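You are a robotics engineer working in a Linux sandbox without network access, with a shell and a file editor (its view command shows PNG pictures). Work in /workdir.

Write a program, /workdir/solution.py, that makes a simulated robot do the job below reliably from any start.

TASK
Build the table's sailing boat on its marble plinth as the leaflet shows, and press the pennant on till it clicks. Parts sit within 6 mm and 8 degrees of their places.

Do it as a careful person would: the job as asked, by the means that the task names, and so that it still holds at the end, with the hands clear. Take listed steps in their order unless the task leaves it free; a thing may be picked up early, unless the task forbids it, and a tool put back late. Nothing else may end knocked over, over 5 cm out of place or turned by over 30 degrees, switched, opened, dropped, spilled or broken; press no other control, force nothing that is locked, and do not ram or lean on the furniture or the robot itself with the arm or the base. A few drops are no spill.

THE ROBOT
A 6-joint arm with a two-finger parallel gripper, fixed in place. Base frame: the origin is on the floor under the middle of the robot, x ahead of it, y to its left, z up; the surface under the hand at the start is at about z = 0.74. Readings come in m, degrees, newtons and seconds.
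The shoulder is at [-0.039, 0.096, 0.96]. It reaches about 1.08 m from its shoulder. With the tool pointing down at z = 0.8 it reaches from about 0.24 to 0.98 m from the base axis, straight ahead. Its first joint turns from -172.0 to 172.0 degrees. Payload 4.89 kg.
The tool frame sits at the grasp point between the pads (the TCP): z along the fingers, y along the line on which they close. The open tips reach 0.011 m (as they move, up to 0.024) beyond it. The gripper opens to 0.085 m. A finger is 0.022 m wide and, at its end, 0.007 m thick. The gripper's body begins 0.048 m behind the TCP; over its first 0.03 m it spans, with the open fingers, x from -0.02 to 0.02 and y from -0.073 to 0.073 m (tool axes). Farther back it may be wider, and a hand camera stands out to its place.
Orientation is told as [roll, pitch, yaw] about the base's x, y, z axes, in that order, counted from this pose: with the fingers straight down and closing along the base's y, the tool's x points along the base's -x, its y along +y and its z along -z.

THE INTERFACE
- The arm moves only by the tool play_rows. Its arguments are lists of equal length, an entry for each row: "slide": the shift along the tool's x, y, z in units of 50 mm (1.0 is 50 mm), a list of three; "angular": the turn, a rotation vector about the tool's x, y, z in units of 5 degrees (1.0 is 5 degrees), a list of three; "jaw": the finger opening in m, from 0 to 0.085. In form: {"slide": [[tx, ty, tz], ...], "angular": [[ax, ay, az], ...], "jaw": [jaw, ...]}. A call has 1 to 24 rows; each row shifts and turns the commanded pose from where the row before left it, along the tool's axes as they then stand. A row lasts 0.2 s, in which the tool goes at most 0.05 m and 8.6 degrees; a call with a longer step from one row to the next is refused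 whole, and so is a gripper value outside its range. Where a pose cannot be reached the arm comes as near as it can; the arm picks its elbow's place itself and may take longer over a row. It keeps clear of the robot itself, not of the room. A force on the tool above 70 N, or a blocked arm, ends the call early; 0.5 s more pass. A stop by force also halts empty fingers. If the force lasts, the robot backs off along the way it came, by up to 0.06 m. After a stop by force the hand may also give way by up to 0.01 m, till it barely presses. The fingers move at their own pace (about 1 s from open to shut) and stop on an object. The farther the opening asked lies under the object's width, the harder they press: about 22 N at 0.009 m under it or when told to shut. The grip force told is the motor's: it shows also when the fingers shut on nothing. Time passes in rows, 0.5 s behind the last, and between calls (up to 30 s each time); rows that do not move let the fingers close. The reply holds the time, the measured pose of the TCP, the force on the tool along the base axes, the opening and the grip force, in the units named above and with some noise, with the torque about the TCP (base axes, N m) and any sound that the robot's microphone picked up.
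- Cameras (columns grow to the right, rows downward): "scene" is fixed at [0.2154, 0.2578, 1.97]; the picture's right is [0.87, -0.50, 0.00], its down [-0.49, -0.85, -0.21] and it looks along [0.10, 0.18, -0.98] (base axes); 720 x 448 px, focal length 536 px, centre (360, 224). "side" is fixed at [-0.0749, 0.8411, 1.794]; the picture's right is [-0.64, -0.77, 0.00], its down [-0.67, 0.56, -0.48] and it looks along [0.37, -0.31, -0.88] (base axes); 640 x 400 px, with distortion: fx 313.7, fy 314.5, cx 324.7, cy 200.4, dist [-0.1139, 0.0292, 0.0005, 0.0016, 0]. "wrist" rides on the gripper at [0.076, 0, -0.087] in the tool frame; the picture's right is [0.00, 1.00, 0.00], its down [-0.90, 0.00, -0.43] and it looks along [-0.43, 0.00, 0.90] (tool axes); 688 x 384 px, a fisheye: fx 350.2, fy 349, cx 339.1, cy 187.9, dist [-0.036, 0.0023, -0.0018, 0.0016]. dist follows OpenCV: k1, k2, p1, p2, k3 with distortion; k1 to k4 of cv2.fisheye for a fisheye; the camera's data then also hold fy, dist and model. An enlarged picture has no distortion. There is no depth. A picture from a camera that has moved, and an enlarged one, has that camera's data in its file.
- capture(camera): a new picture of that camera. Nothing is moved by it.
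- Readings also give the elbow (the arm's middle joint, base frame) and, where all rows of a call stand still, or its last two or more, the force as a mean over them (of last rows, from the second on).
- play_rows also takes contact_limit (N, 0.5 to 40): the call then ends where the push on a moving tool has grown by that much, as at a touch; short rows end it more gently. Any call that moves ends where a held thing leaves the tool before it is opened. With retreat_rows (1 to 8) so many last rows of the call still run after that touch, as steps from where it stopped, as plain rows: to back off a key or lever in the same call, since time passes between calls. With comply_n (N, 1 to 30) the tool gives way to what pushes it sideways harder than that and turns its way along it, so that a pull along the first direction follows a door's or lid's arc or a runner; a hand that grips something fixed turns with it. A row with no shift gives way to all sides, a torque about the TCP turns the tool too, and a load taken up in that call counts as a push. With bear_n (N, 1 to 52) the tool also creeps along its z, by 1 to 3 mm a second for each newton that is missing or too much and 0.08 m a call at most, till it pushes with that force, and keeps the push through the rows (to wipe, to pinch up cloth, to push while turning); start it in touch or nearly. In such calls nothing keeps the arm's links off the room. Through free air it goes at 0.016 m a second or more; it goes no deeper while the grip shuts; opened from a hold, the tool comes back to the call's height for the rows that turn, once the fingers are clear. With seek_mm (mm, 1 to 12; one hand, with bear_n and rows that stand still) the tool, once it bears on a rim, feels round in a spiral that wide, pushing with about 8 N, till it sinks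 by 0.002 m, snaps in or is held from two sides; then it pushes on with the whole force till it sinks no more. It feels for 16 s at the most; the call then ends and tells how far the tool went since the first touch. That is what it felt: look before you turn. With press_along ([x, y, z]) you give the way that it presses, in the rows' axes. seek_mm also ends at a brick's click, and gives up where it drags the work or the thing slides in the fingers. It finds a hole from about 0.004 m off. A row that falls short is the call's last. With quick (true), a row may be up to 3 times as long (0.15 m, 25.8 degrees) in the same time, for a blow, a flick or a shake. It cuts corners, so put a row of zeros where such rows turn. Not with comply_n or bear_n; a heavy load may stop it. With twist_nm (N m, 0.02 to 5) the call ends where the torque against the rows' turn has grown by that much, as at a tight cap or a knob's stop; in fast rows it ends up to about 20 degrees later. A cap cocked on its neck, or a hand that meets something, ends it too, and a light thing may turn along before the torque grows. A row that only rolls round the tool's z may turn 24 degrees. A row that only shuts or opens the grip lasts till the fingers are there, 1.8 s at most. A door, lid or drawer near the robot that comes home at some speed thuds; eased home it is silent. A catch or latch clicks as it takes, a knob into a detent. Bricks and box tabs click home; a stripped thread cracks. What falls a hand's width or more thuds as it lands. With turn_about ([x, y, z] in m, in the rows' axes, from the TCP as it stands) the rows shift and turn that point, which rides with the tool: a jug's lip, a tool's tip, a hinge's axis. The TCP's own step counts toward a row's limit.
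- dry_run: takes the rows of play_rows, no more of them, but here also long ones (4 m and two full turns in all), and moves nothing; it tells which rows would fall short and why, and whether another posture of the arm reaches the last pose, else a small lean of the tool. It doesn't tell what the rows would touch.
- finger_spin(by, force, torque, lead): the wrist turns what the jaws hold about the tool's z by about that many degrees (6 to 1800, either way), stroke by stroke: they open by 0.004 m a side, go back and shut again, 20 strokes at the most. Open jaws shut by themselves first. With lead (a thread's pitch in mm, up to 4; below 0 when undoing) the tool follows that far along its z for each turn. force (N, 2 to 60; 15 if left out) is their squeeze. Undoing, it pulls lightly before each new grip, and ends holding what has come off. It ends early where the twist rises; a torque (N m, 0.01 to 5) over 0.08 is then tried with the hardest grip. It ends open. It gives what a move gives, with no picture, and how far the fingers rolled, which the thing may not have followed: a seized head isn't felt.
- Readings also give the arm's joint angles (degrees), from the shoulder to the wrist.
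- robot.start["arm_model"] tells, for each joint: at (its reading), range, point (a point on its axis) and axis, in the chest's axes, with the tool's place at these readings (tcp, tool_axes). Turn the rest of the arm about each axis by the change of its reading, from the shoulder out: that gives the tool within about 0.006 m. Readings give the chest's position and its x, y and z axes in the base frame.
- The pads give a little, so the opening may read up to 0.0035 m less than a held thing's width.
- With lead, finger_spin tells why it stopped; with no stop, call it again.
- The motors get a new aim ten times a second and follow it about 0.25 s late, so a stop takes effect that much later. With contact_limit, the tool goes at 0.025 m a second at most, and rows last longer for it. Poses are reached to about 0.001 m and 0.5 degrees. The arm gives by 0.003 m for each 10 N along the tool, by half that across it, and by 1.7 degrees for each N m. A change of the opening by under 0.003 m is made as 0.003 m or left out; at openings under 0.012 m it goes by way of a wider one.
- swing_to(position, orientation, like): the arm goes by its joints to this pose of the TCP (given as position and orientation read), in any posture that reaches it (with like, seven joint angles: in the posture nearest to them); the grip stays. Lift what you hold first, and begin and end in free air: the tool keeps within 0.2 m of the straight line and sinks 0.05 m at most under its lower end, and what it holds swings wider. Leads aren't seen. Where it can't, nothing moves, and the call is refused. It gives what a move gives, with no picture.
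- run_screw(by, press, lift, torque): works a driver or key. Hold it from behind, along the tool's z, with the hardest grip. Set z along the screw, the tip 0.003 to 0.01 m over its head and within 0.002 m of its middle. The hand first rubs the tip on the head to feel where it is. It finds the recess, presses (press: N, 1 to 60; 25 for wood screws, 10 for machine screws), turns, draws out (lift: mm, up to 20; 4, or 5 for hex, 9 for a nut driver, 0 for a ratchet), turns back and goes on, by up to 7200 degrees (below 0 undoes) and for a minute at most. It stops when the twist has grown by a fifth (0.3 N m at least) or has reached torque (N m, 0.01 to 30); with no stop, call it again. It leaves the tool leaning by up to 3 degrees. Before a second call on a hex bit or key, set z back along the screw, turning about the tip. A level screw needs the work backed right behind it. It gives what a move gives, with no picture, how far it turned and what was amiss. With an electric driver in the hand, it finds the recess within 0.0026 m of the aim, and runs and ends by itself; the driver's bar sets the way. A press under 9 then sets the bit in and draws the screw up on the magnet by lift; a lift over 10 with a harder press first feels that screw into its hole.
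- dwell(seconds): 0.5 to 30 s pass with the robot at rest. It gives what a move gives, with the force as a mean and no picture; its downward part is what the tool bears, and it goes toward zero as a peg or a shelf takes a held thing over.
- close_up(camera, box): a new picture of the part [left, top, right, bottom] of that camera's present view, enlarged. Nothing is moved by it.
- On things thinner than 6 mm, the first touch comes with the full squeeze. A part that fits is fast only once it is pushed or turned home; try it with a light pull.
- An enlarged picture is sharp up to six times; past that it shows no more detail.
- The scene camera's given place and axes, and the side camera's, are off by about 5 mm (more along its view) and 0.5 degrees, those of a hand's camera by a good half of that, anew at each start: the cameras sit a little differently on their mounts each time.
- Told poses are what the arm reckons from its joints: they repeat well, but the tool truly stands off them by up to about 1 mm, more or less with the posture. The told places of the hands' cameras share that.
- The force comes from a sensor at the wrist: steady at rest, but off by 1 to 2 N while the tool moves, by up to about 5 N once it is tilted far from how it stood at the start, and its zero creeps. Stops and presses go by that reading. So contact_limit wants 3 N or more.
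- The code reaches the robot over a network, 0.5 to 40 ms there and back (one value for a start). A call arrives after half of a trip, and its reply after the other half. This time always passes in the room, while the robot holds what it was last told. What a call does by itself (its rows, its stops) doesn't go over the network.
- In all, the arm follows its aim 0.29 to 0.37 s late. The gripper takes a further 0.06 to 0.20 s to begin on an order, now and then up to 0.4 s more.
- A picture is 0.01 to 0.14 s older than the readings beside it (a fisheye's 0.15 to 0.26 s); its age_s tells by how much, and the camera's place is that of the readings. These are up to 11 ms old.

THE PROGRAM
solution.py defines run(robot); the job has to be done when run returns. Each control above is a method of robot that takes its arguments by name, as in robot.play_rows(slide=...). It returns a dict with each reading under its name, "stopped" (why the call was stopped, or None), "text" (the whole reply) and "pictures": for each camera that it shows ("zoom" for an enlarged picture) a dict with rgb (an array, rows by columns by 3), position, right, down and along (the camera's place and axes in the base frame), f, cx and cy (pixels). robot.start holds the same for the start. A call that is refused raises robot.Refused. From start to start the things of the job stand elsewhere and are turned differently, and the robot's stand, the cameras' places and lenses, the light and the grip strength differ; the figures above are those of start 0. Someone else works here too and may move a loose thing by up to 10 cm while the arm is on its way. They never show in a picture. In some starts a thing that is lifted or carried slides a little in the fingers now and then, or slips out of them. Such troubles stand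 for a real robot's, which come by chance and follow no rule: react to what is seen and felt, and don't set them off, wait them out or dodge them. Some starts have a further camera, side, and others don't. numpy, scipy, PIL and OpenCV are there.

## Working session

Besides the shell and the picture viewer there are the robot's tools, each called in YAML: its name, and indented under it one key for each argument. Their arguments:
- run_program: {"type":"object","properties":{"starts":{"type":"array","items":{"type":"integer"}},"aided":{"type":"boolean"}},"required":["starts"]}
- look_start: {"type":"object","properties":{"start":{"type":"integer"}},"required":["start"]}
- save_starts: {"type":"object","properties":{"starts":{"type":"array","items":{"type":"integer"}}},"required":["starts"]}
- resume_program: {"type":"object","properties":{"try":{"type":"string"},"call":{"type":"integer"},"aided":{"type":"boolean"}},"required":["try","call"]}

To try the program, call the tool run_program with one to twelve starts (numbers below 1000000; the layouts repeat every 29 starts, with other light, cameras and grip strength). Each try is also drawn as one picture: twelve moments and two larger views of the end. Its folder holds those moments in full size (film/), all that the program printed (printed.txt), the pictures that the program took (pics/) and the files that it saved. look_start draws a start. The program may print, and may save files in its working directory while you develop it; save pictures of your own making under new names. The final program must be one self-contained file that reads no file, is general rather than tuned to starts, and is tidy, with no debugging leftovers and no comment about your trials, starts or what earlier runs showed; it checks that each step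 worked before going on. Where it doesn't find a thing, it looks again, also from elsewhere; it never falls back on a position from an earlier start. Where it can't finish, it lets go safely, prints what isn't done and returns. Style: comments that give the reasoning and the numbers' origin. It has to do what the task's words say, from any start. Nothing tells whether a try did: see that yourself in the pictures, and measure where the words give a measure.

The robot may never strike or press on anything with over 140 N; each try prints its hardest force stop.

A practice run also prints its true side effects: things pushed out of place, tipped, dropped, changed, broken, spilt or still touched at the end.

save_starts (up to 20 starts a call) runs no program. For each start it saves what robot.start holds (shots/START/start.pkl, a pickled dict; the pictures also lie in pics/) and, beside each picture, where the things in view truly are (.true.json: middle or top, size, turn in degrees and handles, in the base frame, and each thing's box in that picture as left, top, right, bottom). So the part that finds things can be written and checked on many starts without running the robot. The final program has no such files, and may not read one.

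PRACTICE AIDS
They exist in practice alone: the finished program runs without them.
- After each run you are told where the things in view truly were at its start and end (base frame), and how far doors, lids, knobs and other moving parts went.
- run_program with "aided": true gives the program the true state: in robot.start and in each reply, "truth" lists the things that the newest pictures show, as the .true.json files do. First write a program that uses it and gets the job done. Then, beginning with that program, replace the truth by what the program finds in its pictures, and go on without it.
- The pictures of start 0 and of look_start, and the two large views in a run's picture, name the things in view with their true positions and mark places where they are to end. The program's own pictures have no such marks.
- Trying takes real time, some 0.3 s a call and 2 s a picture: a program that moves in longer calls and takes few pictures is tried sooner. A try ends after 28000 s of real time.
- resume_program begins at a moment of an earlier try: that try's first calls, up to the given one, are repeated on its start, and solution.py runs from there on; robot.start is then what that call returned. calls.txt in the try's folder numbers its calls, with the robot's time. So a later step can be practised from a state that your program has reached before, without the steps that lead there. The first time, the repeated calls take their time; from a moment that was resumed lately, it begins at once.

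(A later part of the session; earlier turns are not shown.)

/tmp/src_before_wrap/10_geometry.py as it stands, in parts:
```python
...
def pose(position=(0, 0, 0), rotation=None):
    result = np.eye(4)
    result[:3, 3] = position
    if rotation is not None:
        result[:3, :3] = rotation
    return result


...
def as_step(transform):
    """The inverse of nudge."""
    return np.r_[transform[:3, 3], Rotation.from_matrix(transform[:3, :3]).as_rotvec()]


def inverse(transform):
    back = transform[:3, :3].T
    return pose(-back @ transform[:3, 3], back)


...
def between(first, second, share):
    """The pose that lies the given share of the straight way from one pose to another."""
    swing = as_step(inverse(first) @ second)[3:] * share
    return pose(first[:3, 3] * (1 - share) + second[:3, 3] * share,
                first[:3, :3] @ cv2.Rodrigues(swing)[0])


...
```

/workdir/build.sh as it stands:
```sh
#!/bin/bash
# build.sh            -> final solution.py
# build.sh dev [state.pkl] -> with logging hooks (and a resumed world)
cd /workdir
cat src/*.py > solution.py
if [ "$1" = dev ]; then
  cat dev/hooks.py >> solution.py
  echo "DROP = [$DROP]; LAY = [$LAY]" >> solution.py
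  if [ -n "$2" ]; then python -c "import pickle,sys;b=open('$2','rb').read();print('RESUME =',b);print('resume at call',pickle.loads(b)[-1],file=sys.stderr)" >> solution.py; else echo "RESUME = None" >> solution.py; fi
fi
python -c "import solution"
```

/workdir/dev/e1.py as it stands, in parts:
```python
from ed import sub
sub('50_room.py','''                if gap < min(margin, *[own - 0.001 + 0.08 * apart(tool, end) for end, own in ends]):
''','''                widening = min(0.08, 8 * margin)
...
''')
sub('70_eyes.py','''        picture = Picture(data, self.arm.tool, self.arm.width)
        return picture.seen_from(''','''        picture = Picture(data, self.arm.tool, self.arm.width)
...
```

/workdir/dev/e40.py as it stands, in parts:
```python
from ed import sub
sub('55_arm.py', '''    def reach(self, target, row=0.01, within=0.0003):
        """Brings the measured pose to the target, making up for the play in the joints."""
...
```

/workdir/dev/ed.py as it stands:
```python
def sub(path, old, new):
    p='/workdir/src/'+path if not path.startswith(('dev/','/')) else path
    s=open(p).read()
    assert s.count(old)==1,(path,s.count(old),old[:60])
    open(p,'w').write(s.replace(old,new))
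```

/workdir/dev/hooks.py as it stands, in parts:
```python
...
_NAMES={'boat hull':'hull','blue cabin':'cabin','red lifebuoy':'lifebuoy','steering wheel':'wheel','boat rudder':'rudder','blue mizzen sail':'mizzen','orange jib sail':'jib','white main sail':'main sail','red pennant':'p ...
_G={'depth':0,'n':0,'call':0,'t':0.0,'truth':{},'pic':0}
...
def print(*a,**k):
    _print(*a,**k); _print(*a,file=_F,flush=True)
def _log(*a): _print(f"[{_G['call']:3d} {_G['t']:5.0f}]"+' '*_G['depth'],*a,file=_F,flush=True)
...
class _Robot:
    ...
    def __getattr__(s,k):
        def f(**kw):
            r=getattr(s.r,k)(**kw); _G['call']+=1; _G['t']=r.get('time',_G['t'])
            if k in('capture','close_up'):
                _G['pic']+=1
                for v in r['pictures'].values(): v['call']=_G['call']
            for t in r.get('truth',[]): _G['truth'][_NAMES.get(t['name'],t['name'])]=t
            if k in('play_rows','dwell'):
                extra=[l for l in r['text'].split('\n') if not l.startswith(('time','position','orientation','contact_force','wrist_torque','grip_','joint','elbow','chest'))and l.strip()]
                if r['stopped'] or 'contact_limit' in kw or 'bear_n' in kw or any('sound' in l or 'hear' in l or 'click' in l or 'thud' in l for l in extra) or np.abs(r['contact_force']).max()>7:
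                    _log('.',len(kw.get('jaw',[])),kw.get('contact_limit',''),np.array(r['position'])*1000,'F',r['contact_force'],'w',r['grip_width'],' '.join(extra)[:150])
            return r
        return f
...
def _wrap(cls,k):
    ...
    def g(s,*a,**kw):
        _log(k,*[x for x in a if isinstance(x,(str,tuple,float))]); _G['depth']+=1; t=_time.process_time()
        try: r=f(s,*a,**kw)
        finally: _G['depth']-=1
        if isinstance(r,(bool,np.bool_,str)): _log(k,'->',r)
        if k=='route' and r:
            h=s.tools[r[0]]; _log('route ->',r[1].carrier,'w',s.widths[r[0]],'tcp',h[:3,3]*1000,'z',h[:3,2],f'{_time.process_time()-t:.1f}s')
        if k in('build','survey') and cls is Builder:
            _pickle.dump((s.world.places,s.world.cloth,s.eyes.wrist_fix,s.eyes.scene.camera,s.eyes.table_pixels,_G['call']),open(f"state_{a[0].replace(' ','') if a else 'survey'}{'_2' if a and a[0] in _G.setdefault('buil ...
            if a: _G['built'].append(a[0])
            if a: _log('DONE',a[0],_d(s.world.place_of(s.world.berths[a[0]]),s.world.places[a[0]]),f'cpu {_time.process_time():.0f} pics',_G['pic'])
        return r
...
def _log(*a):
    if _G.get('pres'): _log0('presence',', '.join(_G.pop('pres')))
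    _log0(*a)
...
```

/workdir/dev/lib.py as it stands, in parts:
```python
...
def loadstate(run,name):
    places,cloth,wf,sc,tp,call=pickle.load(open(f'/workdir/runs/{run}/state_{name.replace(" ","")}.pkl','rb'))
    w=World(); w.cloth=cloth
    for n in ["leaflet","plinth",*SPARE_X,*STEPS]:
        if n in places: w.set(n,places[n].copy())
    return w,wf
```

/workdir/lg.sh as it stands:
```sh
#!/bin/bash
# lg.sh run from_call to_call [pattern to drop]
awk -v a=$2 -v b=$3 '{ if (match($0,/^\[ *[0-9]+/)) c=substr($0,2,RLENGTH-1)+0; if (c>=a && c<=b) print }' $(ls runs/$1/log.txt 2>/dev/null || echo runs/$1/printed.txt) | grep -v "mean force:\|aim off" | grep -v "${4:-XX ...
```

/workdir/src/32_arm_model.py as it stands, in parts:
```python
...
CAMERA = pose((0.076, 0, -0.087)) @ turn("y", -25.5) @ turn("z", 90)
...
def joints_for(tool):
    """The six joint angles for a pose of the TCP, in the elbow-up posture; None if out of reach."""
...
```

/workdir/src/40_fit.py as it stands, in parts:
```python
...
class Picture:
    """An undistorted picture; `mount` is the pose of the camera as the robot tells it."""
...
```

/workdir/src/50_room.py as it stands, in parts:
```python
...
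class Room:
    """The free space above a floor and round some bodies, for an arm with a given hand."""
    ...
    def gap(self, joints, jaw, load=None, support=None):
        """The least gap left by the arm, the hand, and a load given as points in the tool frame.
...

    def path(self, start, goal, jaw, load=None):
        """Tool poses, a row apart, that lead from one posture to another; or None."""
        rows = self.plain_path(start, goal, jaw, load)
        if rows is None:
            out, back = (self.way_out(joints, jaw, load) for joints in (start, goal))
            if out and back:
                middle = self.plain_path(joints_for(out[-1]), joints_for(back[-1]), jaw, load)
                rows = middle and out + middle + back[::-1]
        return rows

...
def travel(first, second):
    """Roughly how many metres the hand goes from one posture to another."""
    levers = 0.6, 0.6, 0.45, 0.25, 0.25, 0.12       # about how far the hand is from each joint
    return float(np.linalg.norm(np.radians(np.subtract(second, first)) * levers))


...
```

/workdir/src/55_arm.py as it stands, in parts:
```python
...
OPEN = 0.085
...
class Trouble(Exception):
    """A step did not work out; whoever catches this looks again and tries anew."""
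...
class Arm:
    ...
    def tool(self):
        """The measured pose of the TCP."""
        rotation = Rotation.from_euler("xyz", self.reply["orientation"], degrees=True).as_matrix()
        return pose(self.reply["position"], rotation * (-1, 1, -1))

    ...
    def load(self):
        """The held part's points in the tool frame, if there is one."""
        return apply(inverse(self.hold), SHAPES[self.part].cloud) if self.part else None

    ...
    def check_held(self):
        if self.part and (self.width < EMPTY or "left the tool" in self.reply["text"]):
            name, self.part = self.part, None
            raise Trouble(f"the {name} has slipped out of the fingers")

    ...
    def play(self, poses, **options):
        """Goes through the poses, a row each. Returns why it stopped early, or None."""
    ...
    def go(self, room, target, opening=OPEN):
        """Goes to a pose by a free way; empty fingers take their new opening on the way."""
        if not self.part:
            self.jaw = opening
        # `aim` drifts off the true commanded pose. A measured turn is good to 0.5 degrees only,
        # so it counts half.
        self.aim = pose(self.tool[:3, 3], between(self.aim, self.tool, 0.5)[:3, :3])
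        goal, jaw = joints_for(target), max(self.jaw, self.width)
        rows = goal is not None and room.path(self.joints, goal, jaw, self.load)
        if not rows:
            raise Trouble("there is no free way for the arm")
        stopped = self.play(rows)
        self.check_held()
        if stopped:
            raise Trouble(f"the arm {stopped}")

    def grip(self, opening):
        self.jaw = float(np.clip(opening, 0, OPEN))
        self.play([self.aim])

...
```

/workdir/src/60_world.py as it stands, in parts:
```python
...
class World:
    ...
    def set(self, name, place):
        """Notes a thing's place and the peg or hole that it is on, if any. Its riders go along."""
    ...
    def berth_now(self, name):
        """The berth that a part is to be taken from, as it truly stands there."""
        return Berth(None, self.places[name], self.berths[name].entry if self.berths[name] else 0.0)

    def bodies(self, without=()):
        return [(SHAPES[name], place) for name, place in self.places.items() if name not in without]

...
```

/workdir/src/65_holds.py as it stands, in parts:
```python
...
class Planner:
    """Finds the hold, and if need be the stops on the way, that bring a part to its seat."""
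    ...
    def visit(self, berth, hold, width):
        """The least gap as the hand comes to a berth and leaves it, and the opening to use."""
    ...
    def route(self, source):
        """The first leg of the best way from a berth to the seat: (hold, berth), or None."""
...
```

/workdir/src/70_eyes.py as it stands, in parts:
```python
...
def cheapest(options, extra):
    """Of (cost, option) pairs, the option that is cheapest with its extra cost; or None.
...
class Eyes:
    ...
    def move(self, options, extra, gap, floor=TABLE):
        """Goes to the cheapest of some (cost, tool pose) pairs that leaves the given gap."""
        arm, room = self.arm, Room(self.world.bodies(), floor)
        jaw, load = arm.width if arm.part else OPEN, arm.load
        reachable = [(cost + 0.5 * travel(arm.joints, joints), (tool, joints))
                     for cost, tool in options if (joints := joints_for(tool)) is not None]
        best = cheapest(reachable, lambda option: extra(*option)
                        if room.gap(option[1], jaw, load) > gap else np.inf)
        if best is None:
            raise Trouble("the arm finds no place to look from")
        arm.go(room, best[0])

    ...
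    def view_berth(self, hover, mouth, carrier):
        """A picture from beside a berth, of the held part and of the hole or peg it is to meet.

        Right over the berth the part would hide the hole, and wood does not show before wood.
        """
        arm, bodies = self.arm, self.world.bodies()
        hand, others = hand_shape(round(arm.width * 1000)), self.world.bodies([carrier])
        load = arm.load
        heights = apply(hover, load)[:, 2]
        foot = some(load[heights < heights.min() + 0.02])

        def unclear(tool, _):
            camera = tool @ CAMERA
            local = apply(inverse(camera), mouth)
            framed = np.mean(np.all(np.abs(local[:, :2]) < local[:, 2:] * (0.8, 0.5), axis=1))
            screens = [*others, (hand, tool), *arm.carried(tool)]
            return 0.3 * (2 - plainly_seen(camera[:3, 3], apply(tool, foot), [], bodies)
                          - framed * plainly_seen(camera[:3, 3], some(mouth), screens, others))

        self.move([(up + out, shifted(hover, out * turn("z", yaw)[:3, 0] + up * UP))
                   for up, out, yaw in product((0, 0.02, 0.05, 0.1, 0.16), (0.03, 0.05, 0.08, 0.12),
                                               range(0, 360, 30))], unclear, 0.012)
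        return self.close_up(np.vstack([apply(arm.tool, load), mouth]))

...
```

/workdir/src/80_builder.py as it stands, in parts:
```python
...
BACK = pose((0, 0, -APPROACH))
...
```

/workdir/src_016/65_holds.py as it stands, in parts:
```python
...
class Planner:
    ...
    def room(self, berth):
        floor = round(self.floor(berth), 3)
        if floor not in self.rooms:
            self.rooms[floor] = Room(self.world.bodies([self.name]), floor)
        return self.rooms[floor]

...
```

View /workdir/v/a.png

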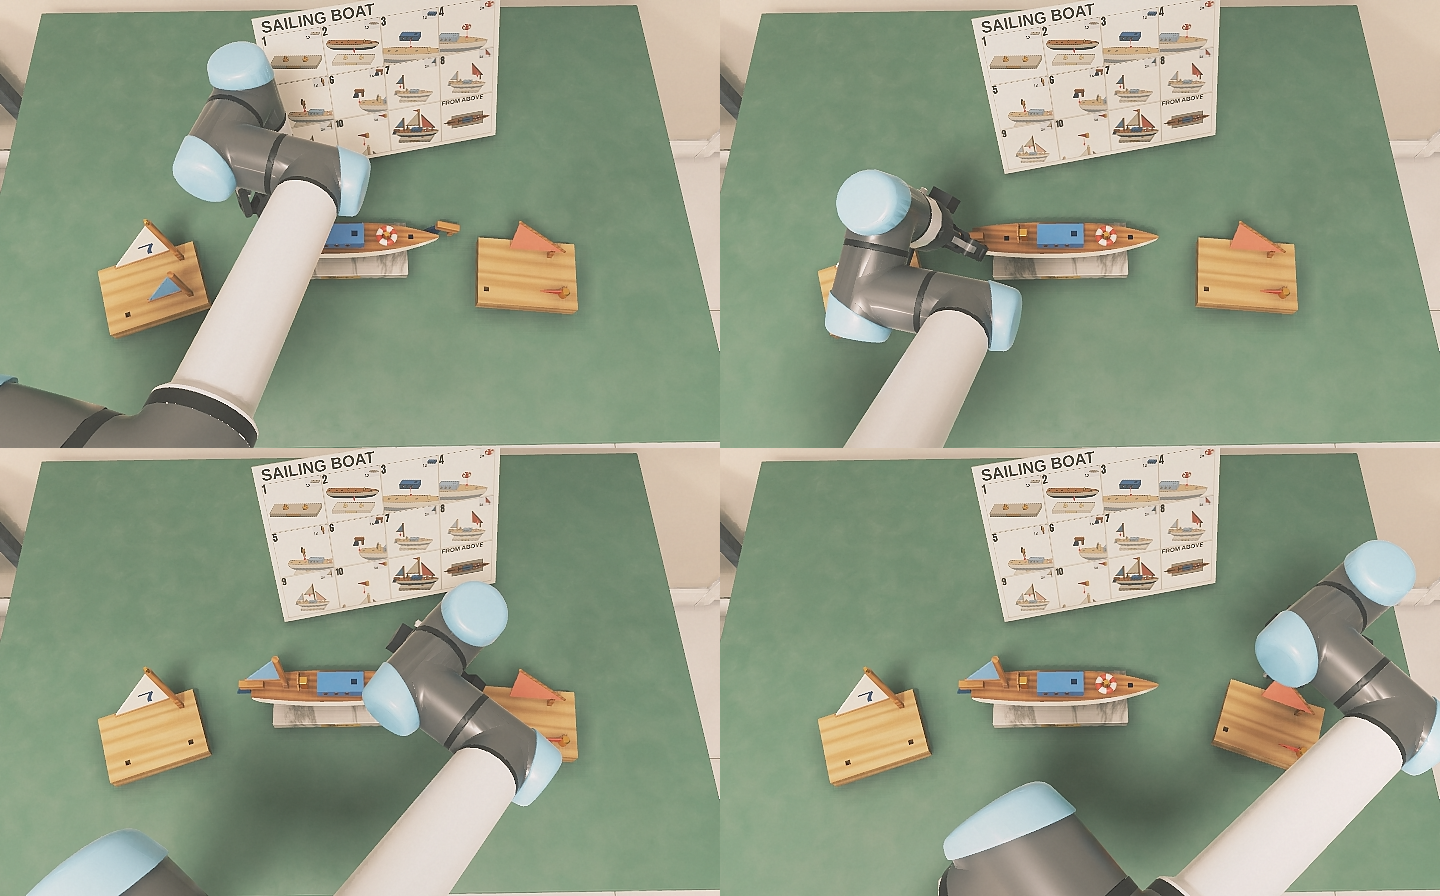

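```bash
cd /workdir/dev && cat > /tmp/c3.py <<'E'
from corp import *
run='040_start69'
w,wf=loadstate(run,'mizzen'); w2,_=loadstate(run,'jib')
print('block move',as_step(inverse(w.places['fittings block'])@w2.places['fittings block'])*(1000,1000,1000,57.3,57.3,57.3))
d=json.load(open(f'/workdir/runs/{run}/pics/320_zoom.json')); d['rgb']=np.zeros((2,2,3)); tool=Picture(d).mount@inverse(CAMERA)
P=Planner(w,'jib'); src=w.berth_now('jib'); i,t=P.route(src); hold,width=P.tools[i],P.widths[i]; op=P.visit(src,hold,width)[1]
goal=src.offset@hold@BACK
old=Room(w.bodies()); rows=old.path(joints_for(tool),joints_for(goal),.085)
w.set('fittings block',w2.places['fittings block']); new=Room(w.bodies())
print('start',tool[:3,3])
for k,r in enumerate(rows): print(k+1,r[:3,3]*1000,'gap old %.0f new %.0f'%tuple(1000*min(R.gap(joints_for(r),j) for j in (op,.05,.085)) for R in (old,new)), 'new(op) %.0f'%(1000*new.gap(joints_for(r),op)))
E
PYTHONPATH=.:$PYTHONPATH python /tmp/c3.py; cd ..; for f in runs/0[234]*/log.txt; do grep -a -B400 "was not as it had been seen" $f | awk -v f=$f '/ pick /{p=1;first=""} p&&/fit#/&&first==""{first=$0} /was not as it had been seen/{print f, first}' ; done | sed 's/moved .* err/err/; s/runs.//; s/.log.txt//' | cut -c1-130
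```

```text
block move [ 40.339  -2.713   0.002  -0.001  -0.016 -14.962]
start [0.356 0.641 0.901]
1 [355.97  641.368 940.953] gap old 40 new 40 new(op) 40
2 [355.97  641.368 940.953] gap old 40 new 40 new(op) 40
3 [397.571 649.749 937.984] gap old 40 new 40 new(op) 40
4 [439.537 654.965 933.606] gap old 40 new 40 new(op) 40
5 [481.588 656.788 927.783] gap old 40 new 40 new(op) 40
6 [523.394 654.988 920.487] gap old 6 new 40 new(op) 40
7 [556.951 650.7   913.457] gap old 0 new 18 new(op) 18
8 [584.452 645.1   906.837] gap old 6 new 6 new(op) 6
9 [619.294 634.959 897.204] gap old 27 new 5 new(op) 5
10 [627.532 632.008 894.701] gap old 32 new 7 new(op) 7
11 [627.532 632.008 894.701] gap old 32 new 7 new(op) 7
12 [627.532 632.008 854.701] gap old 10 new 2 new(op) 2
021_start1 [329   537]   fit#116 rudder q=0.00 d=0.99 err [ 65.47 -51.06   1.29]
021_start11 [241   400]   fit#92 mizzen q=0.62 d=0.75 err [5.31 1.12 0.44]
021_start11 [313   512]   fit#105 main sail q=0.78 d=0.78 err [ 3.32  1.08 -0.51]
022_start16 [165   259]   fit#83 wheel q=0.00 d=0.97 err [-49.18  -7.82   0.05]
023_start38 [ 45   104]   fit#61 hull q=0.00 d=0.96 err [68.06 70.52  0.21]
023_start38 [455   746]   fit#150 main sail q=0.11 d=0.85 err [  4.98  -4.39 -13.71]
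026_start31 [254   638]   fit#1 mizzen q=0.00 d=0.98 err [-89.85  97.57  71.91]
027_start43 [282   677]   fit#1 mizzen q=0.02 d=0.96 err [-36.83  87.1   72.08]
028_start29 [358   593]   fit#102 main sail q=0.22 d=0.69 err [-3.06 -3.99  0.55]
028_start35 [ 44    99]   fit#61 hull q=0.02 d=0.94 err [28.48 56.46 -0.1 ]
028_start41 [ 83   164]   fit#69 cabin q=0.00 d=0.99 err [17.64 75.43  0.22]
030_start58 [348   597]   fit#103 main sail q=0.34 d=0.69 err [-2.48 -4.32  0.52]
036_start64 [145   414]   fit#61 cabin q=0.48 d=0.71 err [ 2.18  0.87 -5.68]
036_start64 [158   434]   fit#74 cabin q=0.37 d=0.87 err [ 1.41  2.12 -5.73]
037_start64 [116   339]   fit#1 cabin q=0.00 d=0.99 err [-203.73 -139.23   -9.6 ]
039_start64 [267   570]   fit#59 wheel q=0.13 d=0.85 err [-3.79 -2.78  0.01]
040_start69 [292   477]   fit#99 jib q=0.06 d=0.74 err [-48.07  11.97  -0.39]
040_start73 [ 79   163]   fit#72 cabin q=0.00 d=0.99 err [-60.93  61.06   0.17]
040_start77 [337   552]   fit#153 mizzen q=0.05 d=0.89 err [ 8.52 -0.89  0.57]
040_start77 [401   669]   fit#170 jib q=0.00 d=0.92 err [6.65 4.81 0.51]
040_start77 [546   905]   fit#206 main sail q=0.13 d=0.87 err [-4.81 -2.17 -0.99]
```

```bash
cd /workdir/dev && cat > /tmp/e5.py <<'E'
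from ed import sub
sub('50_room.py','''    def path(self, start, goal, jaw, load=None):''','''    def finger_gap(self, joints, first, second):
        """The least gap while empty fingers go from one opening to another."""
        return min(self.gap(joints, jaw) for jaw in np.linspace(first, second, 5))

    def path(self, start, goal, jaw, load=None):''')
sub('55_arm.py','''        """Goes to a pose by a free way; empty fingers take their new opening on the way."""
        if not self.part:
            self.jaw = opening
        # `aim` drifts off the true commanded pose. A measured turn is good to 0.5 degrees only,
        # so it counts half.
        self.aim = pose(self.tool[:3, 3], between(self.aim, self.tool, 0.5)[:3, :3])
        goal, jaw = joints_for(target), max(self.jaw, self.width)
        rows = goal is not None and room.path(self.joints, goal, jaw, self.load)
        if not rows:
            raise Trouble("there is no free way for the arm")
        stopped = self.play(rows)
        self.check_held()
        if stopped:
            raise Trouble(f"the arm {stopped}")
''','''        """Goes to a pose by a free way.

        A way that is free for open fingers need not be free for shut ones, so empty fingers take
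        their new opening at rest, at the end that has more room.
        """
        goal, change = joints_for(target), not self.part and opening != self.jaw
        if goal is None:
            raise Trouble("a pose is out of reach")
        if change and (room.finger_gap(self.joints, self.width, opening)
                       > room.finger_gap(goal, self.width, opening)):
            self.grip(opening)
        # `aim` drifts off the true commanded pose. A measured turn is good to 0.5 degrees only,
        # so it counts half.
        self.aim = pose(self.tool[:3, 3], between(self.aim, self.tool, 0.5)[:3, :3])
        rows = room.path(self.joints, goal, self.width, self.load)
        if not rows:
            raise Trouble("there is no free way for the arm")
        stopped = self.play(rows)
        self.check_held()
        if stopped:
            raise Trouble(f"the arm {stopped}")
        if change and opening != self.jaw:
            self.grip(opening)
''')
sub('70_eyes.py','''        jaw, load = arm.width if arm.part else OPEN, arm.load
        reachable = [(cost + 0.5 * travel(arm.joints, joints), (tool, joints))
                     for cost, tool in options if (joints := joints_for(tool)) is not None]
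        best = cheapest(reachable, lambda option: extra(*option)
                        if room.gap(option[1], jaw, load) > gap else np.inf)
''','''        load = arm.load

        def free(joints):
            if arm.part:
                return room.gap(joints, arm.width, load) > gap
            return room.gap(joints, OPEN) > gap and room.finger_gap(joints, 0, OPEN) > gap / 3

        reachable = [(cost + 0.5 * travel(arm.joints, joints), (tool, joints))
                     for cost, tool in options if (joints := joints_for(tool)) is not None]
        best = cheapest(reachable, lambda option: extra(*option) if free(option[1]) else np.inf)
''')
E
PYTHONPATH=.:$PYTHONPATH python /tmp/e5.py
python - <<'E'
s=open('hooks.py').read()
old="            for t in r.get('truth',[]): _G['truth'][_NAMES.get(t['name'],t['name'])]=t\n"
new="""            for t in r.get('truth',[]):
                n=_NAMES.get(t['name'],t['name']); o=_G['truth'].get(n); _G['truth'][n]=t
                if o and n!=_G.get('cur') and 'centre' in t and np.linalg.norm(np.subtract(t['centre'],o['centre']))>.0019:
                    _log('AUDIT moved',n,np.subtract(t['centre'],o['centre'])*1000,'since',o.get('call'),'during',_G.get('cur'))
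                t['call']=_G['call']
"""
assert old in s
s=s.replace(old,new)
old2="        _log(k,*[x for x in a if isinstance(x,(str,tuple,float))]);"
assert old2 in s
s=s.replace(old2,"        if k=='build': _G['cur']=a[0]\n"+old2)
open('hooks.py','w').write(s)
E
cd ..; ./build.sh dev; awk 'length>100{print FILENAME": "FNR}' src/*.py; grep -n "\.go(\|arm.grip(0)" src/*.py; ./sm.sh 040_start77
```

```text
src/70_eyes.py:119:        arm.go(room, best[0])
src/75_scout.py:114:            self.arm.go(Room(self.world.bodies()), aside)
src/75_scout.py:250:        self.arm.go(Room(world.bodies(), SKY), aside)
src/80_builder.py:26:        self.arm.go(Room(self.world.bodies()), tool)
src/80_builder.py:42:        arm.go(Room(world.bodies()), source.offset @ hold @ BACK, opening)
src/80_builder.py:69:            arm.go(Room(world.bodies()), tool @ BACK, 0)
src/80_builder.py:70:            arm.grip(0)
src/80_builder.py:91:        arm.grip(0)
src/80_builder.py:325:        arm.grip(0)
src/80_builder.py:369:            self.arm.go(Room(self.world.bodies(), floor), self.eyes.aside_poses()[0])
=== 040_start77
[ 45   102]   measure -> False
[ 45   102]   find hull
Trying again, as the wheel has slipped out of the fingers.
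[192   323]  take_aim -> False
[192   323]  study
Trying again, as the wheel has slipped out of the fingers.
[337   552]   relocate mizzen
[344   566]    measure -> False
Trying again, as the mizzen was not as it had been seen.
[401   669]   relocate jib
[408   682]    measure -> False
Trying again, as the jib was not as it had been seen.
Trying again, as the jib has slipped out of the fingers.
[533   886]   measure -> False
[533   886]   relocate jib
[546   905]   relocate main sail
Trying again, as the main sail was not as it had been seen.
[643  1041]  . 2  [ 440.3  485.9 1026. ] F [-0.5, 0.7, 16.9] w 0.0 heard: snap
The boat is built, and its pennant has clicked.
```

```bash
cd /workdir/dev && cat > /tmp/e6.py <<'E'
from ed import sub
sub('80_builder.py','''tool @ BACK, 0)
            arm.grip(0)
''','''tool @ BACK, 0)
''')
E
PYTHONPATH=.:$PYTHONPATH python /tmp/e6.py; cd ..; ./lg.sh 040_start77 150 345 presence | grep -av "feel\|fit#.*q=0\.[0-3]" | cut -c1-150
```

```text
[151   259]    . 8 5 [264.2 454.6 776.3] F [-0.9, -0.6, 0.7] w 0.0451 
[152   261]    . 7 5 [266.3 462.5 767.3] F [-1.0, -0.3, 0.3] w 0.0451 
[163   272]  take_aim 0.35
[164   274]   . 21  [265.7 460.8 890.5] F [-0.4, 0.1, -0.1] w 0.0 stopped in row 5: the held thing left the tool; the commanded pose is now the measur
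Trying again, as the wheel has slipped out of the fingers.
[164   274]  find wheel
[167   278]   identify wheel
[170   284]    fit#89 wheel q=0.92 d=0.12 moved [-0.72 -0.27  0.18] [-1.36  1.71  1.45] err [-0.27 -1.1  -0.39]
[170   284]    fit#92 wheel q=0.64 d=0.48 moved [-0.13 -1.5   0.87] [-5.99  0.4  -0.89] err [-0.64 -2.15 -2.38]
[170   284]   identify -> True
[170   284]  refresh
[171   284]  pick wheel
[171   284]   route
[171   284]   route -> None w 0.0625 tcp [-17.17   5.83   9.2 ] z [ 0.77 -0.64  0.  ] 7.3s
[175   301]   fit#94 wheel q=0.89 d=0.14 moved [-0.02  0.18  0.27] [ 0.09 -0.    0.01] err [-0.52 -1.25 -0.25]
[175   301]   grasp 0.0625
[177   304]    . 8 5 [282.1 482.1 775. ] F [-0.2, 0.6, 0.7] w 0.0744 
[178   306]    . 6 5 [282.2 480.4 763.4] F [0.3, 0.1, 1.0] w 0.0744 
[189   318]  take_aim 0.35
[192   323]   fit#95 wheel q=0.60 d=0.81 moved [0.1  0.13 0.18] [2.25 0.38 0.61] err [ 0.78 -0.01  0.09]
[192   323]   fit#96 wheel q=0.60 d=0.81 moved [0.1  0.13 0.18] [2.26 0.38 0.62] err [ 0.78 -0.01  0.09]
[192   323]  take_aim -> False
[192   323]  study
[196   333]   fit#97 wheel q=0.76 d=0.71 moved [1.62 0.03 0.76] [ 1.6  -3.27 -0.14] err [ 0.23 -0.98 -0.23]
[196   333]   fit#98 wheel q=0.76 d=0.71 moved [1.62 0.03 0.76] [ 1.6  -3.27 -0.14] err [ 0.23 -0.98 -0.23]
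[196   333]   fit#99 wheel q=0.80 d=0.58 moved [-4.31  4.29  1.14] [ 0.76 -3.45 -0.52] err [ 0.29 -0.42 -0.85]
[196   333]   fit#100 wheel q=0.75 d=0.68 moved [4.8  6.77 0.55] [ 0.75 -3.43 -0.97] err [ 0.71  0.09 -0.54]
[196   333]   fit#102 wheel q=0.76 d=0.69 moved [1.38 1.04 0.74] [ 1.67 -3.19  7.63] err [ 0.33 -0.72 -0.32]
[196   333]   fit#103 wheel q=0.75 d=0.62 moved [-4.81  3.79  0.94] [ 1.76 -3.1   6.58] err [ 0.74  0.59 -1.14]
[196   333]   fit#104 wheel q=0.65 d=0.71 moved [4.56 5.83 0.37] [ 1.6  -3.08  4.71] err [ 1.71  2.58 -1.56]
[196   333]   fit#106 wheel q=0.75 d=0.72 moved [ 1.76 -1.07  0.73] [ 1.42 -3.36 -7.95] err [ 0.17 -1.18 -0.1 ]
[196   333]   fit#107 wheel q=0.51 d=0.77 moved [-2.1  -0.31  0.44] [ 2.05 -3.    3.47] err [ 2.9   3.51 -2.51]
[196   333]   fit#114 wheel q=0.62 d=0.41 moved [2.74 2.11 0.83] [ 2.13 -3.23  1.29] err [-0.55 -4.99  1.27]
[196   333]   fit#115 wheel q=0.57 d=0.75 moved [-1.87  3.28  0.91] [-0.72 -3.07  3.83] err [ 1.05 -0.48 -0.96]
[196   333]   fit#117 wheel q=0.63 d=0.39 moved [-5.64  0.18  0.99] [ 1.1  -3.19  1.17] err [-0.6  -4.97  1.09]
[196   333]   fit#122 wheel q=0.63 d=0.49 moved [ 2.8  -1.29  0.96] [ 0.85 -3.59 -7.24] err [-0.63 -4.08  0.89]
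[196   333]   fit#123 wheel q=0.56 d=0.70 moved [-1.21  0.47  0.65] [ 0.79 -3.33 -8.56] err [ 1.66  0.97 -1.38]
[196   333]   fit#125 wheel q=0.42 d=0.53 moved [-4.15 -1.7   1.08] [ 0.07 -3.39 -3.42] err [ 0.92 -4.66  0.14]
[196   333]  study -> True
[196   333]  take_aim 0.6
[199   345]   fit#134 wheel q=0.62 d=0.80 moved [0.45 0.75 0.53] [ 3.13 -2.67  0.52] err [-0.08 -0.21 -0.37]
[199   345]   fit#135 wheel q=0.84 d=0.08 moved [-0.09  0.79  0.48] [2.56 0.87 1.26] err [ 0.03 -1.3  -0.38]
[199   345]  take_aim -> True
[199   345]  lower
[200   347]   . 2  [273.5 390.1 774.5] F [-1.2, 1.2, -0.7] w 0.044 stopped in row 2: the held thing left the tool; the commanded pose is now the measu
Trying again, as the wheel has slipped out of the fingers.
[200   347]  find wheel
[203   352]   identify wheel
[206   359]    fit#136 wheel q=0.87 d=0.12 moved [-0.18  0.47  0.41] [ 2.62 -0.15 -0.07] err [-0.02 -1.12  0.12]
[206   359]   identify -> True
[206   359]  refresh
[207   359]  pick wheel
[207   359]   route
[207   359]   route -> hull w 0.032299999999999995 tcp [-22.55   4.67  34.78] z [ 0.77 -0.25 -0.59] 0.0s
[211   370]   fit#141 wheel q=0.89 d=0.11 moved [ 0.01 -0.09  0.13] [-0.03 -0.1  -0.73] err [-0.09 -1.25  0.12]
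[211   370]   grasp 0.032299999999999995
[213   374]    . 8 5 [273.7 369.4 778. ] F [-0.9, 0.3, 0.3] w 0.044 
[214   376]    . 7 5 [271.3 376.5 769.4] F [-1.0, 0.1, 0.0] w 0.044 
[225   387]  take_aim 0.35
[228   393]   fit#142 wheel q=0.89 d=0.02 moved [ 0.25 -0.65 -1.49] [-0.84  0.97  0.72] err [-0.51 -0.11 -0.32]
[228   393]   fit#143 hull q=0.90 d=0.14 moved [ 0.21 -0.17 -0.53] [0.01 0.   0.23] err [-0.22 -0.25 -1.15]
[228   393]  take_aim -> True
[228   393]  lower
[229   395]   enter 0.022 -0.004
[235   401]    . 24 4 [374.4 558.8 873.7] F [0.9, 0.5, 0.8] w 0.0317 TOUCH 5
[236   403]    . 24 7 [374.1 559.3 873.5] F [0.9, 0.5, 0.6] w 0.0317 TOUCH 5
[243   410]    . 24 4 [374.9 558.6 873.4] F [0.6, 0.4, 1.0] w 0.0317 TOUCH 5
[244   411]    . 24 7 [374.6 559.  873.2] F [0.6, 0.7, 0.8] w 0.0317 TOUCH 5
[251   418]    . 24 4 [375.4 559.8 873.4] F [1.0, 0.9, 0.7] w 0.0317 TOUCH 6
[252   419]    . 24 7 [375.1 560.2 873.2] F [0.8, 1.2, 0.7] w 0.0317 TOUCH 5
[256   428]    . 24 4 [374.1 561.  851.5] F [1.2, 0.2, 0.3] w 0.0317 
[257   429]    . 6 4 [374.3 561.2 851.4] F [0.6, 0.1, 0.8] w 0.0317 TOUCH 4
[257   429]   enter -> True
[257   429]  lower -> True
[257   429]  release
[259   432]   measure wheel
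[262   436]    fit#144 wheel q=0.81 d=0.04 moved [-0.01  0.17  1.31] [-0.09 -2.16 -0.16] err [ 0.42 -0.2   0.27]
[262   436]   measure -> True
[262   436] DONE wheel [-0.01  0.17  1.31] [-0.09 -2.16 -0.16] cpu 77 pics 44
[262   436] build rudder
[262   436]  refresh
[263   436]  pick rudder
[263   436]   route
[263   436]   route -> None w 0.042 tcp [-13.    19.7   14.69] z [ 0.   -0.77 -0.64] 1.5s
[266   445]   fit#145 rudder q=0.89 d=0.10 moved [-0.57 -0.7   1.09] [0.6  0.08 0.07] err [-2.   -0.74  0.11]
[266   445]   grasp 0.042
[268   449]    . 8 5 [368.5 290.6 774. ] F [0.0, -0.6, 1.1] w 0.0539 
[269   450]    . 6 5 [375.8 290.4 764.8] F [0.0, -0.6, 1.2] w 0.0539 
[280   462]  take_aim 0.35
[284   470]   fit#146 rudder q=0.73 d=0.23 moved [-0.05  1.28 -1.2 ] [ 0.41  0.88 -0.49] err [0.77 0.26 3.8 ]
[284   470]   fit#147 rudder q=0.73 d=0.23 moved [-0.05  1.28 -1.2 ] [ 0.41  0.88 -0.49] err [0.77 0.26 3.8 ]
[284   470]  take_aim -> True
[284   470]  lower
[285   472]   enter 0.0 -0.004
[288   474]    . 1  [368.  286.4 784.4] F [2.2, 1.4, 10.1] w 0.042 
[289   475]    . 1  [367.7 286.6 784.2] F [1.8, 1.3, 13.6] w 0.042 
[290   476]    . 1  [368.2 286.2 784.3] F [1.3, 1.4, 14.0] w 0.042 
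[291   477]    . 8 4 [368.  285.2 784. ] F [0.9, 1.5, 0.9] w 0.042 TOUCH 4
[291   477]   enter -> True
[291   477]  lower -> True
[291   477]  release
[293   481]   measure rudder
[296   487]    fit#148 rudder q=0.98 d=0.00 moved [-1.25 -1.07  0.71] [ 0.1  -2.01  0.37] err [-0.7   0.47 -0.14]
[296   487]   measure -> True
[296   487]  refresh
[297   487]  pick rudder
[297   487]   route
[297   487]   route -> hull w 0.012 tcp [-0.   0.  27.3] z [ 0.  0. -1.] 0.0s
[301   497]   fit#149 rudder q=0.94 d=0.01 moved [ 0.85 -0.61  0.78] [-0.18 -0.85  0.07] err [ 0.34 -0.18  0.14]
[301   497]   grasp 0.012
[304   501]    . 8 5 [384.8 266.1 802.4] F [-0.4, 0.1, 0.7] w 0.024 
[305   503]    . 7 5 [383.3 266.3 791.1] F [-0.2, -0.1, 0.1] w 0.024 
[316   514]  take_aim 0.35
[319   519]   fit#150 rudder q=0.90 d=0.00 moved [ 0.44 -0.57  0.39] [-0.71  0.3  -0.09] err [ 0.97 -1.3   0.59]
[319   519]   fit#151 hull q=0.92 d=0.00 moved [ 0.5  -0.42  1.28] [-0.    0.   -0.04] err [-0.16 -0.9   0.12]
[319   519]  take_aim -> True
[319   519]  lower
[320   520]   enter 0.022 -0.001996156616248002
[326   530]    . 24 4 [333.5 593.9 844.8] F [-0.2, -0.3, 2.8] w 0.0121 
[327   531]    . 3 4 [332.6 594.5 842. ] F [-1.4, 1.0, 5.3] w 0.0121 
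[327   531]   enter -> True
[327   531]  lower -> True
[327   531]  release
[329   536]   measure rudder
[333   545]    fit#152 rudder q=0.98 d=0.00 moved [-0.64  1.29  0.95] [ 0.28 -2.2  -0.19] err [ 0.15 -0.19 -0.27]
[333   545]   measure -> True
[333   545] DONE rudder [-0.64  1.29  0.95] [ 0.28 -2.2  -0.19] cpu 82 pics 52
[333   545] build mizzen
[333   545]  refresh
[334   545]  pick mizzen
[334   545]   route
[334   545]   route -> hull w 0.011 tcp [  5.99  -1.6  114.11] z [-0.17  0.04 -0.98] 1.2s
[337   552]   relocate mizzen
[337   552]    measure mizzen 0.008
[344   566]     fit#154 mizzen q=0.52 d=0.79 moved [ 0.19 -2.58  1.58] [ 3.46 -2.34  2.72] err [ 2.24 -0.98  0.72]
[344   566]     fit#155 mizzen q=0.54 d=0.69 moved [ 0.27 -2.52 -2.68] [ 3.74 -2.49  2.9 ] err [ 2.   -1.03  1.36]
[344   566]     fit#157 mizzen q=0.48 d=0.66 moved [ 0.63 -1.46  4.94] [ 3.5  -2.4   2.61] err [ 3.46 -1.04 -0.95]
[344   566]    measure -> False
[344   566]    measure sail block 0.008
```

```bash
cd /workdir && ./lg.sh 040_start77 0 30 presence | cut -c1-170 | head -48; ./lg.sh 040_start77 344 356 presence | cut -c1-170;  ./lg.sh 040_start77 401 420 presence | cut -c1-170
```

```text
[  0     0] survey
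[  3     4]  fit#1 leaflet q=0.93 d=0.00 moved [-5.6  5.4  0. ] [-0.    0.   -0.74]
[  3     4]  fit#2 leaflet q=0.19 d=0.80 moved [-0.6  -2.77  0.  ] [0.   0.   0.11]
[  3     4]  fit#3 leaflet q=0.07 d=0.84 moved [-0.16  0.14 -0.  ] [-0.   -0.    0.18]
[  3     4]  fit#4 plinth q=0.93 d=0.00 moved [-0.44  2.12  0.  ] [-0.    0.    2.06]
[  3     4]  fit#5 plinth q=0.93 d=0.00 moved [ 0.43 -2.5   0.  ] [ 0.   -0.    2.04]
[  3     4]  fit#6 plinth q=0.08 d=0.86 moved [-0.41 -1.16 -0.  ] [-0.    0.    1.39]
[  3     4]  fit#7 sail block q=0.86 d=0.11 moved [-0.8   1.04 -0.  ] [-0.    0.    2.88]
[  3     4]  fit#8 sail block q=0.86 d=0.10 moved [ 0.75 -1.05 -0.  ] [ 0.   -0.    2.85]
[  3     4]  fit#9 sail block q=0.71 d=0.41 moved [ 1.18 -1.91 -0.  ] [-0.   -0.   -2.77]
[  3     4]  fit#10 fittings block q=0.70 d=0.42 moved [ 0.88  0.08 -0.  ] [-0.   -0.    2.92]
[  3     4]  fit#11 fittings block q=0.70 d=0.43 moved [-0.87 -0.07 -0.  ] [0.   0.   2.93]
[  3     4]  fit#12 fittings block q=0.11 d=0.79 moved [ 2.05 -1.88  0.  ] [0.   0.   0.22]
[  3     4]  fit#13 hull q=0.68 d=0.40 moved [-2.75 -0.39  0.  ] [-0.   0.  -1.8] err [ 5.63 -0.55  0.  ]
[  3     4]  fit#14 hull q=0.47 d=0.70 moved [2.75 1.96 0.  ] [0.  0.  2.3] err [-10.22  13.69   0.  ]
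[  3     4]  fit#15 hull q=0.40 d=0.56 moved [-4.67 -1.82  3.82] [ 0.03 -1.39 -0.63] err [ 9.21  5.57 -1.64]
[  3     4]  look_into_block
[  6    17]   fit#16 sail block q=0.78 d=0.20 moved [-0.02  0.74  0.  ] [ 0.   -0.   -1.97]
[  6    17]  look_into_block
[  9    23]   fit#17 sail block q=0.65 d=0.70 moved [-0.12  1.96  0.  ] [-0.    0.   -1.72] err [8.16 0.76 0.02]
[  9    23]  calibrate_wrist
[ 12    27]   fit#18 plinth q=0.96 d=0.05 moved [ 0.45  2.54 -0.01] [ 0.  -0.  -2.8] err [ 5.94 -5.53 -0.01]
[ 26    55]   calibrate [ 0.59 -6.56 -4.  ] [0.   0.05 0.45] body [ 7.67  1.01 -0.  ] [ 0.01 -0.   -0.34] [0.86 0.13 2.86]
[ 26    55]   fit#19 plinth q=0.86 d=0.13 moved [-0.  0. -0.] [ 0.02 -0.01  0.  ] err [-0.2  -0.85 -0.01]
[ 26    55]   fit#20 plinth q=0.90 d=0.10 moved [ 0. -0. -0.] [-0.01  0.01  0.  ] err [-0.49 -1.13 -0.01]
[ 26    55]  fit#21 fittings block q=0.41 d=0.56 moved [-1.61  0.04  0.  ] [-0.   -0.   -0.45] err [3.04 6.34 0.  ]
[ 26    55]  fit#22 jib q=0.30 d=0.88 moved [-0.61 -0.78 -0.54] [ 1.94 -1.13 -0.48] err [ 4.06  3.66 -0.65]
[ 26    55]  fit#23 pennant q=0.01 d=0.83 moved [ 0.03 -0.08 -0.02] [ 0.1  -0.03  0.18] err [ 4.98  5.05 -0.05]
[ 26    55]  fit#24 sail block q=0.29 d=0.68 moved [-1.2   0.09  0.  ] [-0.   -0.   -0.23] err [7.91 1.94 0.02]
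[ 26    55]  fit#25 mizzen q=0.13 d=0.81 moved [ 0.52 -0.23 -0.02] [-0.16 -0.63 -0.02] err [ 9.11 -0.63  0.15]
[ 26    55]  fit#26 main sail q=0.59 d=0.42 moved [ 0.44 -0.26 -0.37] [ 2.51 -2.78  1.37] err [ 3.84 -0.93 -0.85]
[ 26    55]  calibrate [-3.74 -3.75  3.82] [-0.21  0.21 -0.83] body [ 0. -0. -0.] [-0. -0.  0.] [0.6  0.37 0.49]
[ 26    55]  fit#27 leaflet q=0.93 d=0.00 moved [-8.37  4.21  0.  ] [0.   0.   0.26] err [ 1.28 -0.04 -0.5 ]
[ 26    55]  fit#28 leaflet q=0.10 d=0.84 moved [ 1.17 -1.02  0.  ] [0.   0.   1.09] err [28.05  5.41 -0.5 ]
[ 26    55]  fit#29 leaflet q=0.09 d=0.83 moved [-1.23  3.18  0.  ] [0.   0.   0.54] err [27.78 19.12 -0.5 ]
[ 26    55]  fit#30 hull q=0.68 d=0.42 moved [-5.33 -2.57  0.  ] [-0.    0.   -1.11] err [ 0.54 -2.07  0.  ]
[ 26    55]  fit#31 hull q=0.52 d=0.74 moved [ 5.12 -0.77  0.  ] [ 0.   -0.   -0.06] err [-19.15  22.54   0.  ]
[ 26    55]  fit#32 hull q=0.39 d=0.61 moved [-1.8  -0.24  0.46] [ 0.01 -0.54 -0.25] err [ 4.49  4.15 -1.64]
[ 26    55]  find hull
[ 26    55]   fit#33 hull q=0.68 d=0.42 moved [-5.33 -2.57  0.  ] [-0.    0.   -1.11] err [ 0.54 -2.07  0.  ]
[ 26    55]   fit#34 hull q=0.52 d=0.74 moved [ 5.12 -0.77  0.  ] [ 0.   -0.   -0.06] err [-19.15  22.54   0.  ]
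[ 26    55]   fit#35 hull q=0.39 d=0.61 moved [-1.8  -0.24  0.46] [ 0.01 -0.54 -0.25] err [ 4.49  4.15 -1.64]
[ 26    55]   identify hull
[ 29    73]    fit#36 hull q=0.94 d=0.09 moved [-1.86  0.66  0.06] [-0.14  0.18 -1.13] err [-0.28 -0.24  0.06]
[ 29    73]    fit#37 hull q=0.59 d=0.70 moved [ 8.68 -0.51  0.01] [ 0.17 -0.07 -1.24] err [-34.28  39.21   0.01]
[ 29    73]    fit#38 hull q=0.13 d=0.86 moved [-0.97 -0.26  0.48] [-0.02  0.5   0.24] err [ 8.87  4.32 -1.66]
[ 29    73]    fit#39 hull q=0.16 d=0.88 moved [-0.83  0.63  1.38] [-0.   -0.28  0.11] err [-20.08  37.38  -1.63]
[ 29    73]    fit#40 hull q=0.09 d=0.90 moved [-0.43 -0.19  2.67] [-0.01  0.69  0.03] err [-6.81 19.28 -3.2 ]
[344   566]     fit#154 mizzen q=0.52 d=0.79 moved [ 0.19 -2.58  1.58] [ 3.46 -2.34  2.72] err [ 2.24 -0.98  0.72]
[344   566]     fit#155 mizzen q=0.54 d=0.69 moved [ 0.27 -2.52 -2.68] [ 3.74 -2.49  2.9 ] err [ 2.   -1.03  1.36]
[344   566]     fit#156 mizzen q=0.28 d=0.63 moved [-0.02 -0.52 -1.14] [ 1.04 -0.85 -0.26] err [ 7.81 -0.26  8.91]
[344   566]     fit#157 mizzen q=0.48 d=0.66 moved [ 0.63 -1.46  4.94] [ 3.5  -2.4   2.61] err [ 3.46 -1.04 -0.95]
[344   566]     fit#158 mizzen q=0.25 d=0.72 moved [-0.13 -0.66 -0.37] [ 1.26 -0.95 -0.59] err [ 7.63 -0.12 15.63]
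[344   566]    measure -> False
[344   566]    measure sail block 0.008
[352   586]     fit#159 sail block q=0.79 d=0.17 moved [-1.25 -8.41 -0.02] [-0.   -0.01 -0.4 ] err [-0.26 -0.39  0.  ]
[352   586]    measure -> True
[352   586]    measure mizzen 0.008
[401   669]   fit#170 jib q=0.00 d=0.92 moved [ 0.   -0.09  0.  ] [0.29 0.01 0.04] err [6.65 4.81 0.51]
[401   669]   relocate jib
[401   669]    measure jib 0.008
[408   682]     fit#171 jib q=0.30 d=0.92 moved [ 2.3  -3.    3.19] [-0.74 -1.56  0.44] err [6.35 2.69 2.88]
[408   682]     fit#172 jib q=0.36 d=0.76 moved [ 2.56 -3.31  0.73] [-2.01 -1.01  0.39] err [7.55 3.27 5.68]
[408   682]     fit#173 jib q=0.19 d=0.84 moved [ 1.55 -1.03 -0.79] [-1.11 -0.85  1.73] err [7.07 4.22 9.27]
[408   682]     fit#174 jib q=0.22 d=0.94 moved [ 0.05 -1.11 -0.28] [ 1.89 -0.07 -0.52] err [ 5.55  2.63 -4.84]
[408   682]     fit#175 jib q=0.19 d=0.85 moved [ 0.13 -0.08 -1.6 ] [-1.17 -1.17  3.51] err [ 5.56  5.06 14.3 ]
[408   682]    measure -> False
[408   682]    measure fittings block 0.008
[415   697]     fit#176 fittings block q=0.95 d=0.08 moved [-1.84 -7.78  0.01] [ 0.01  0.01 -0.47] err [-0.59 -0.59  0.01]
[415   697]    measure -> True
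[415   697]    measure jib 0.008
```

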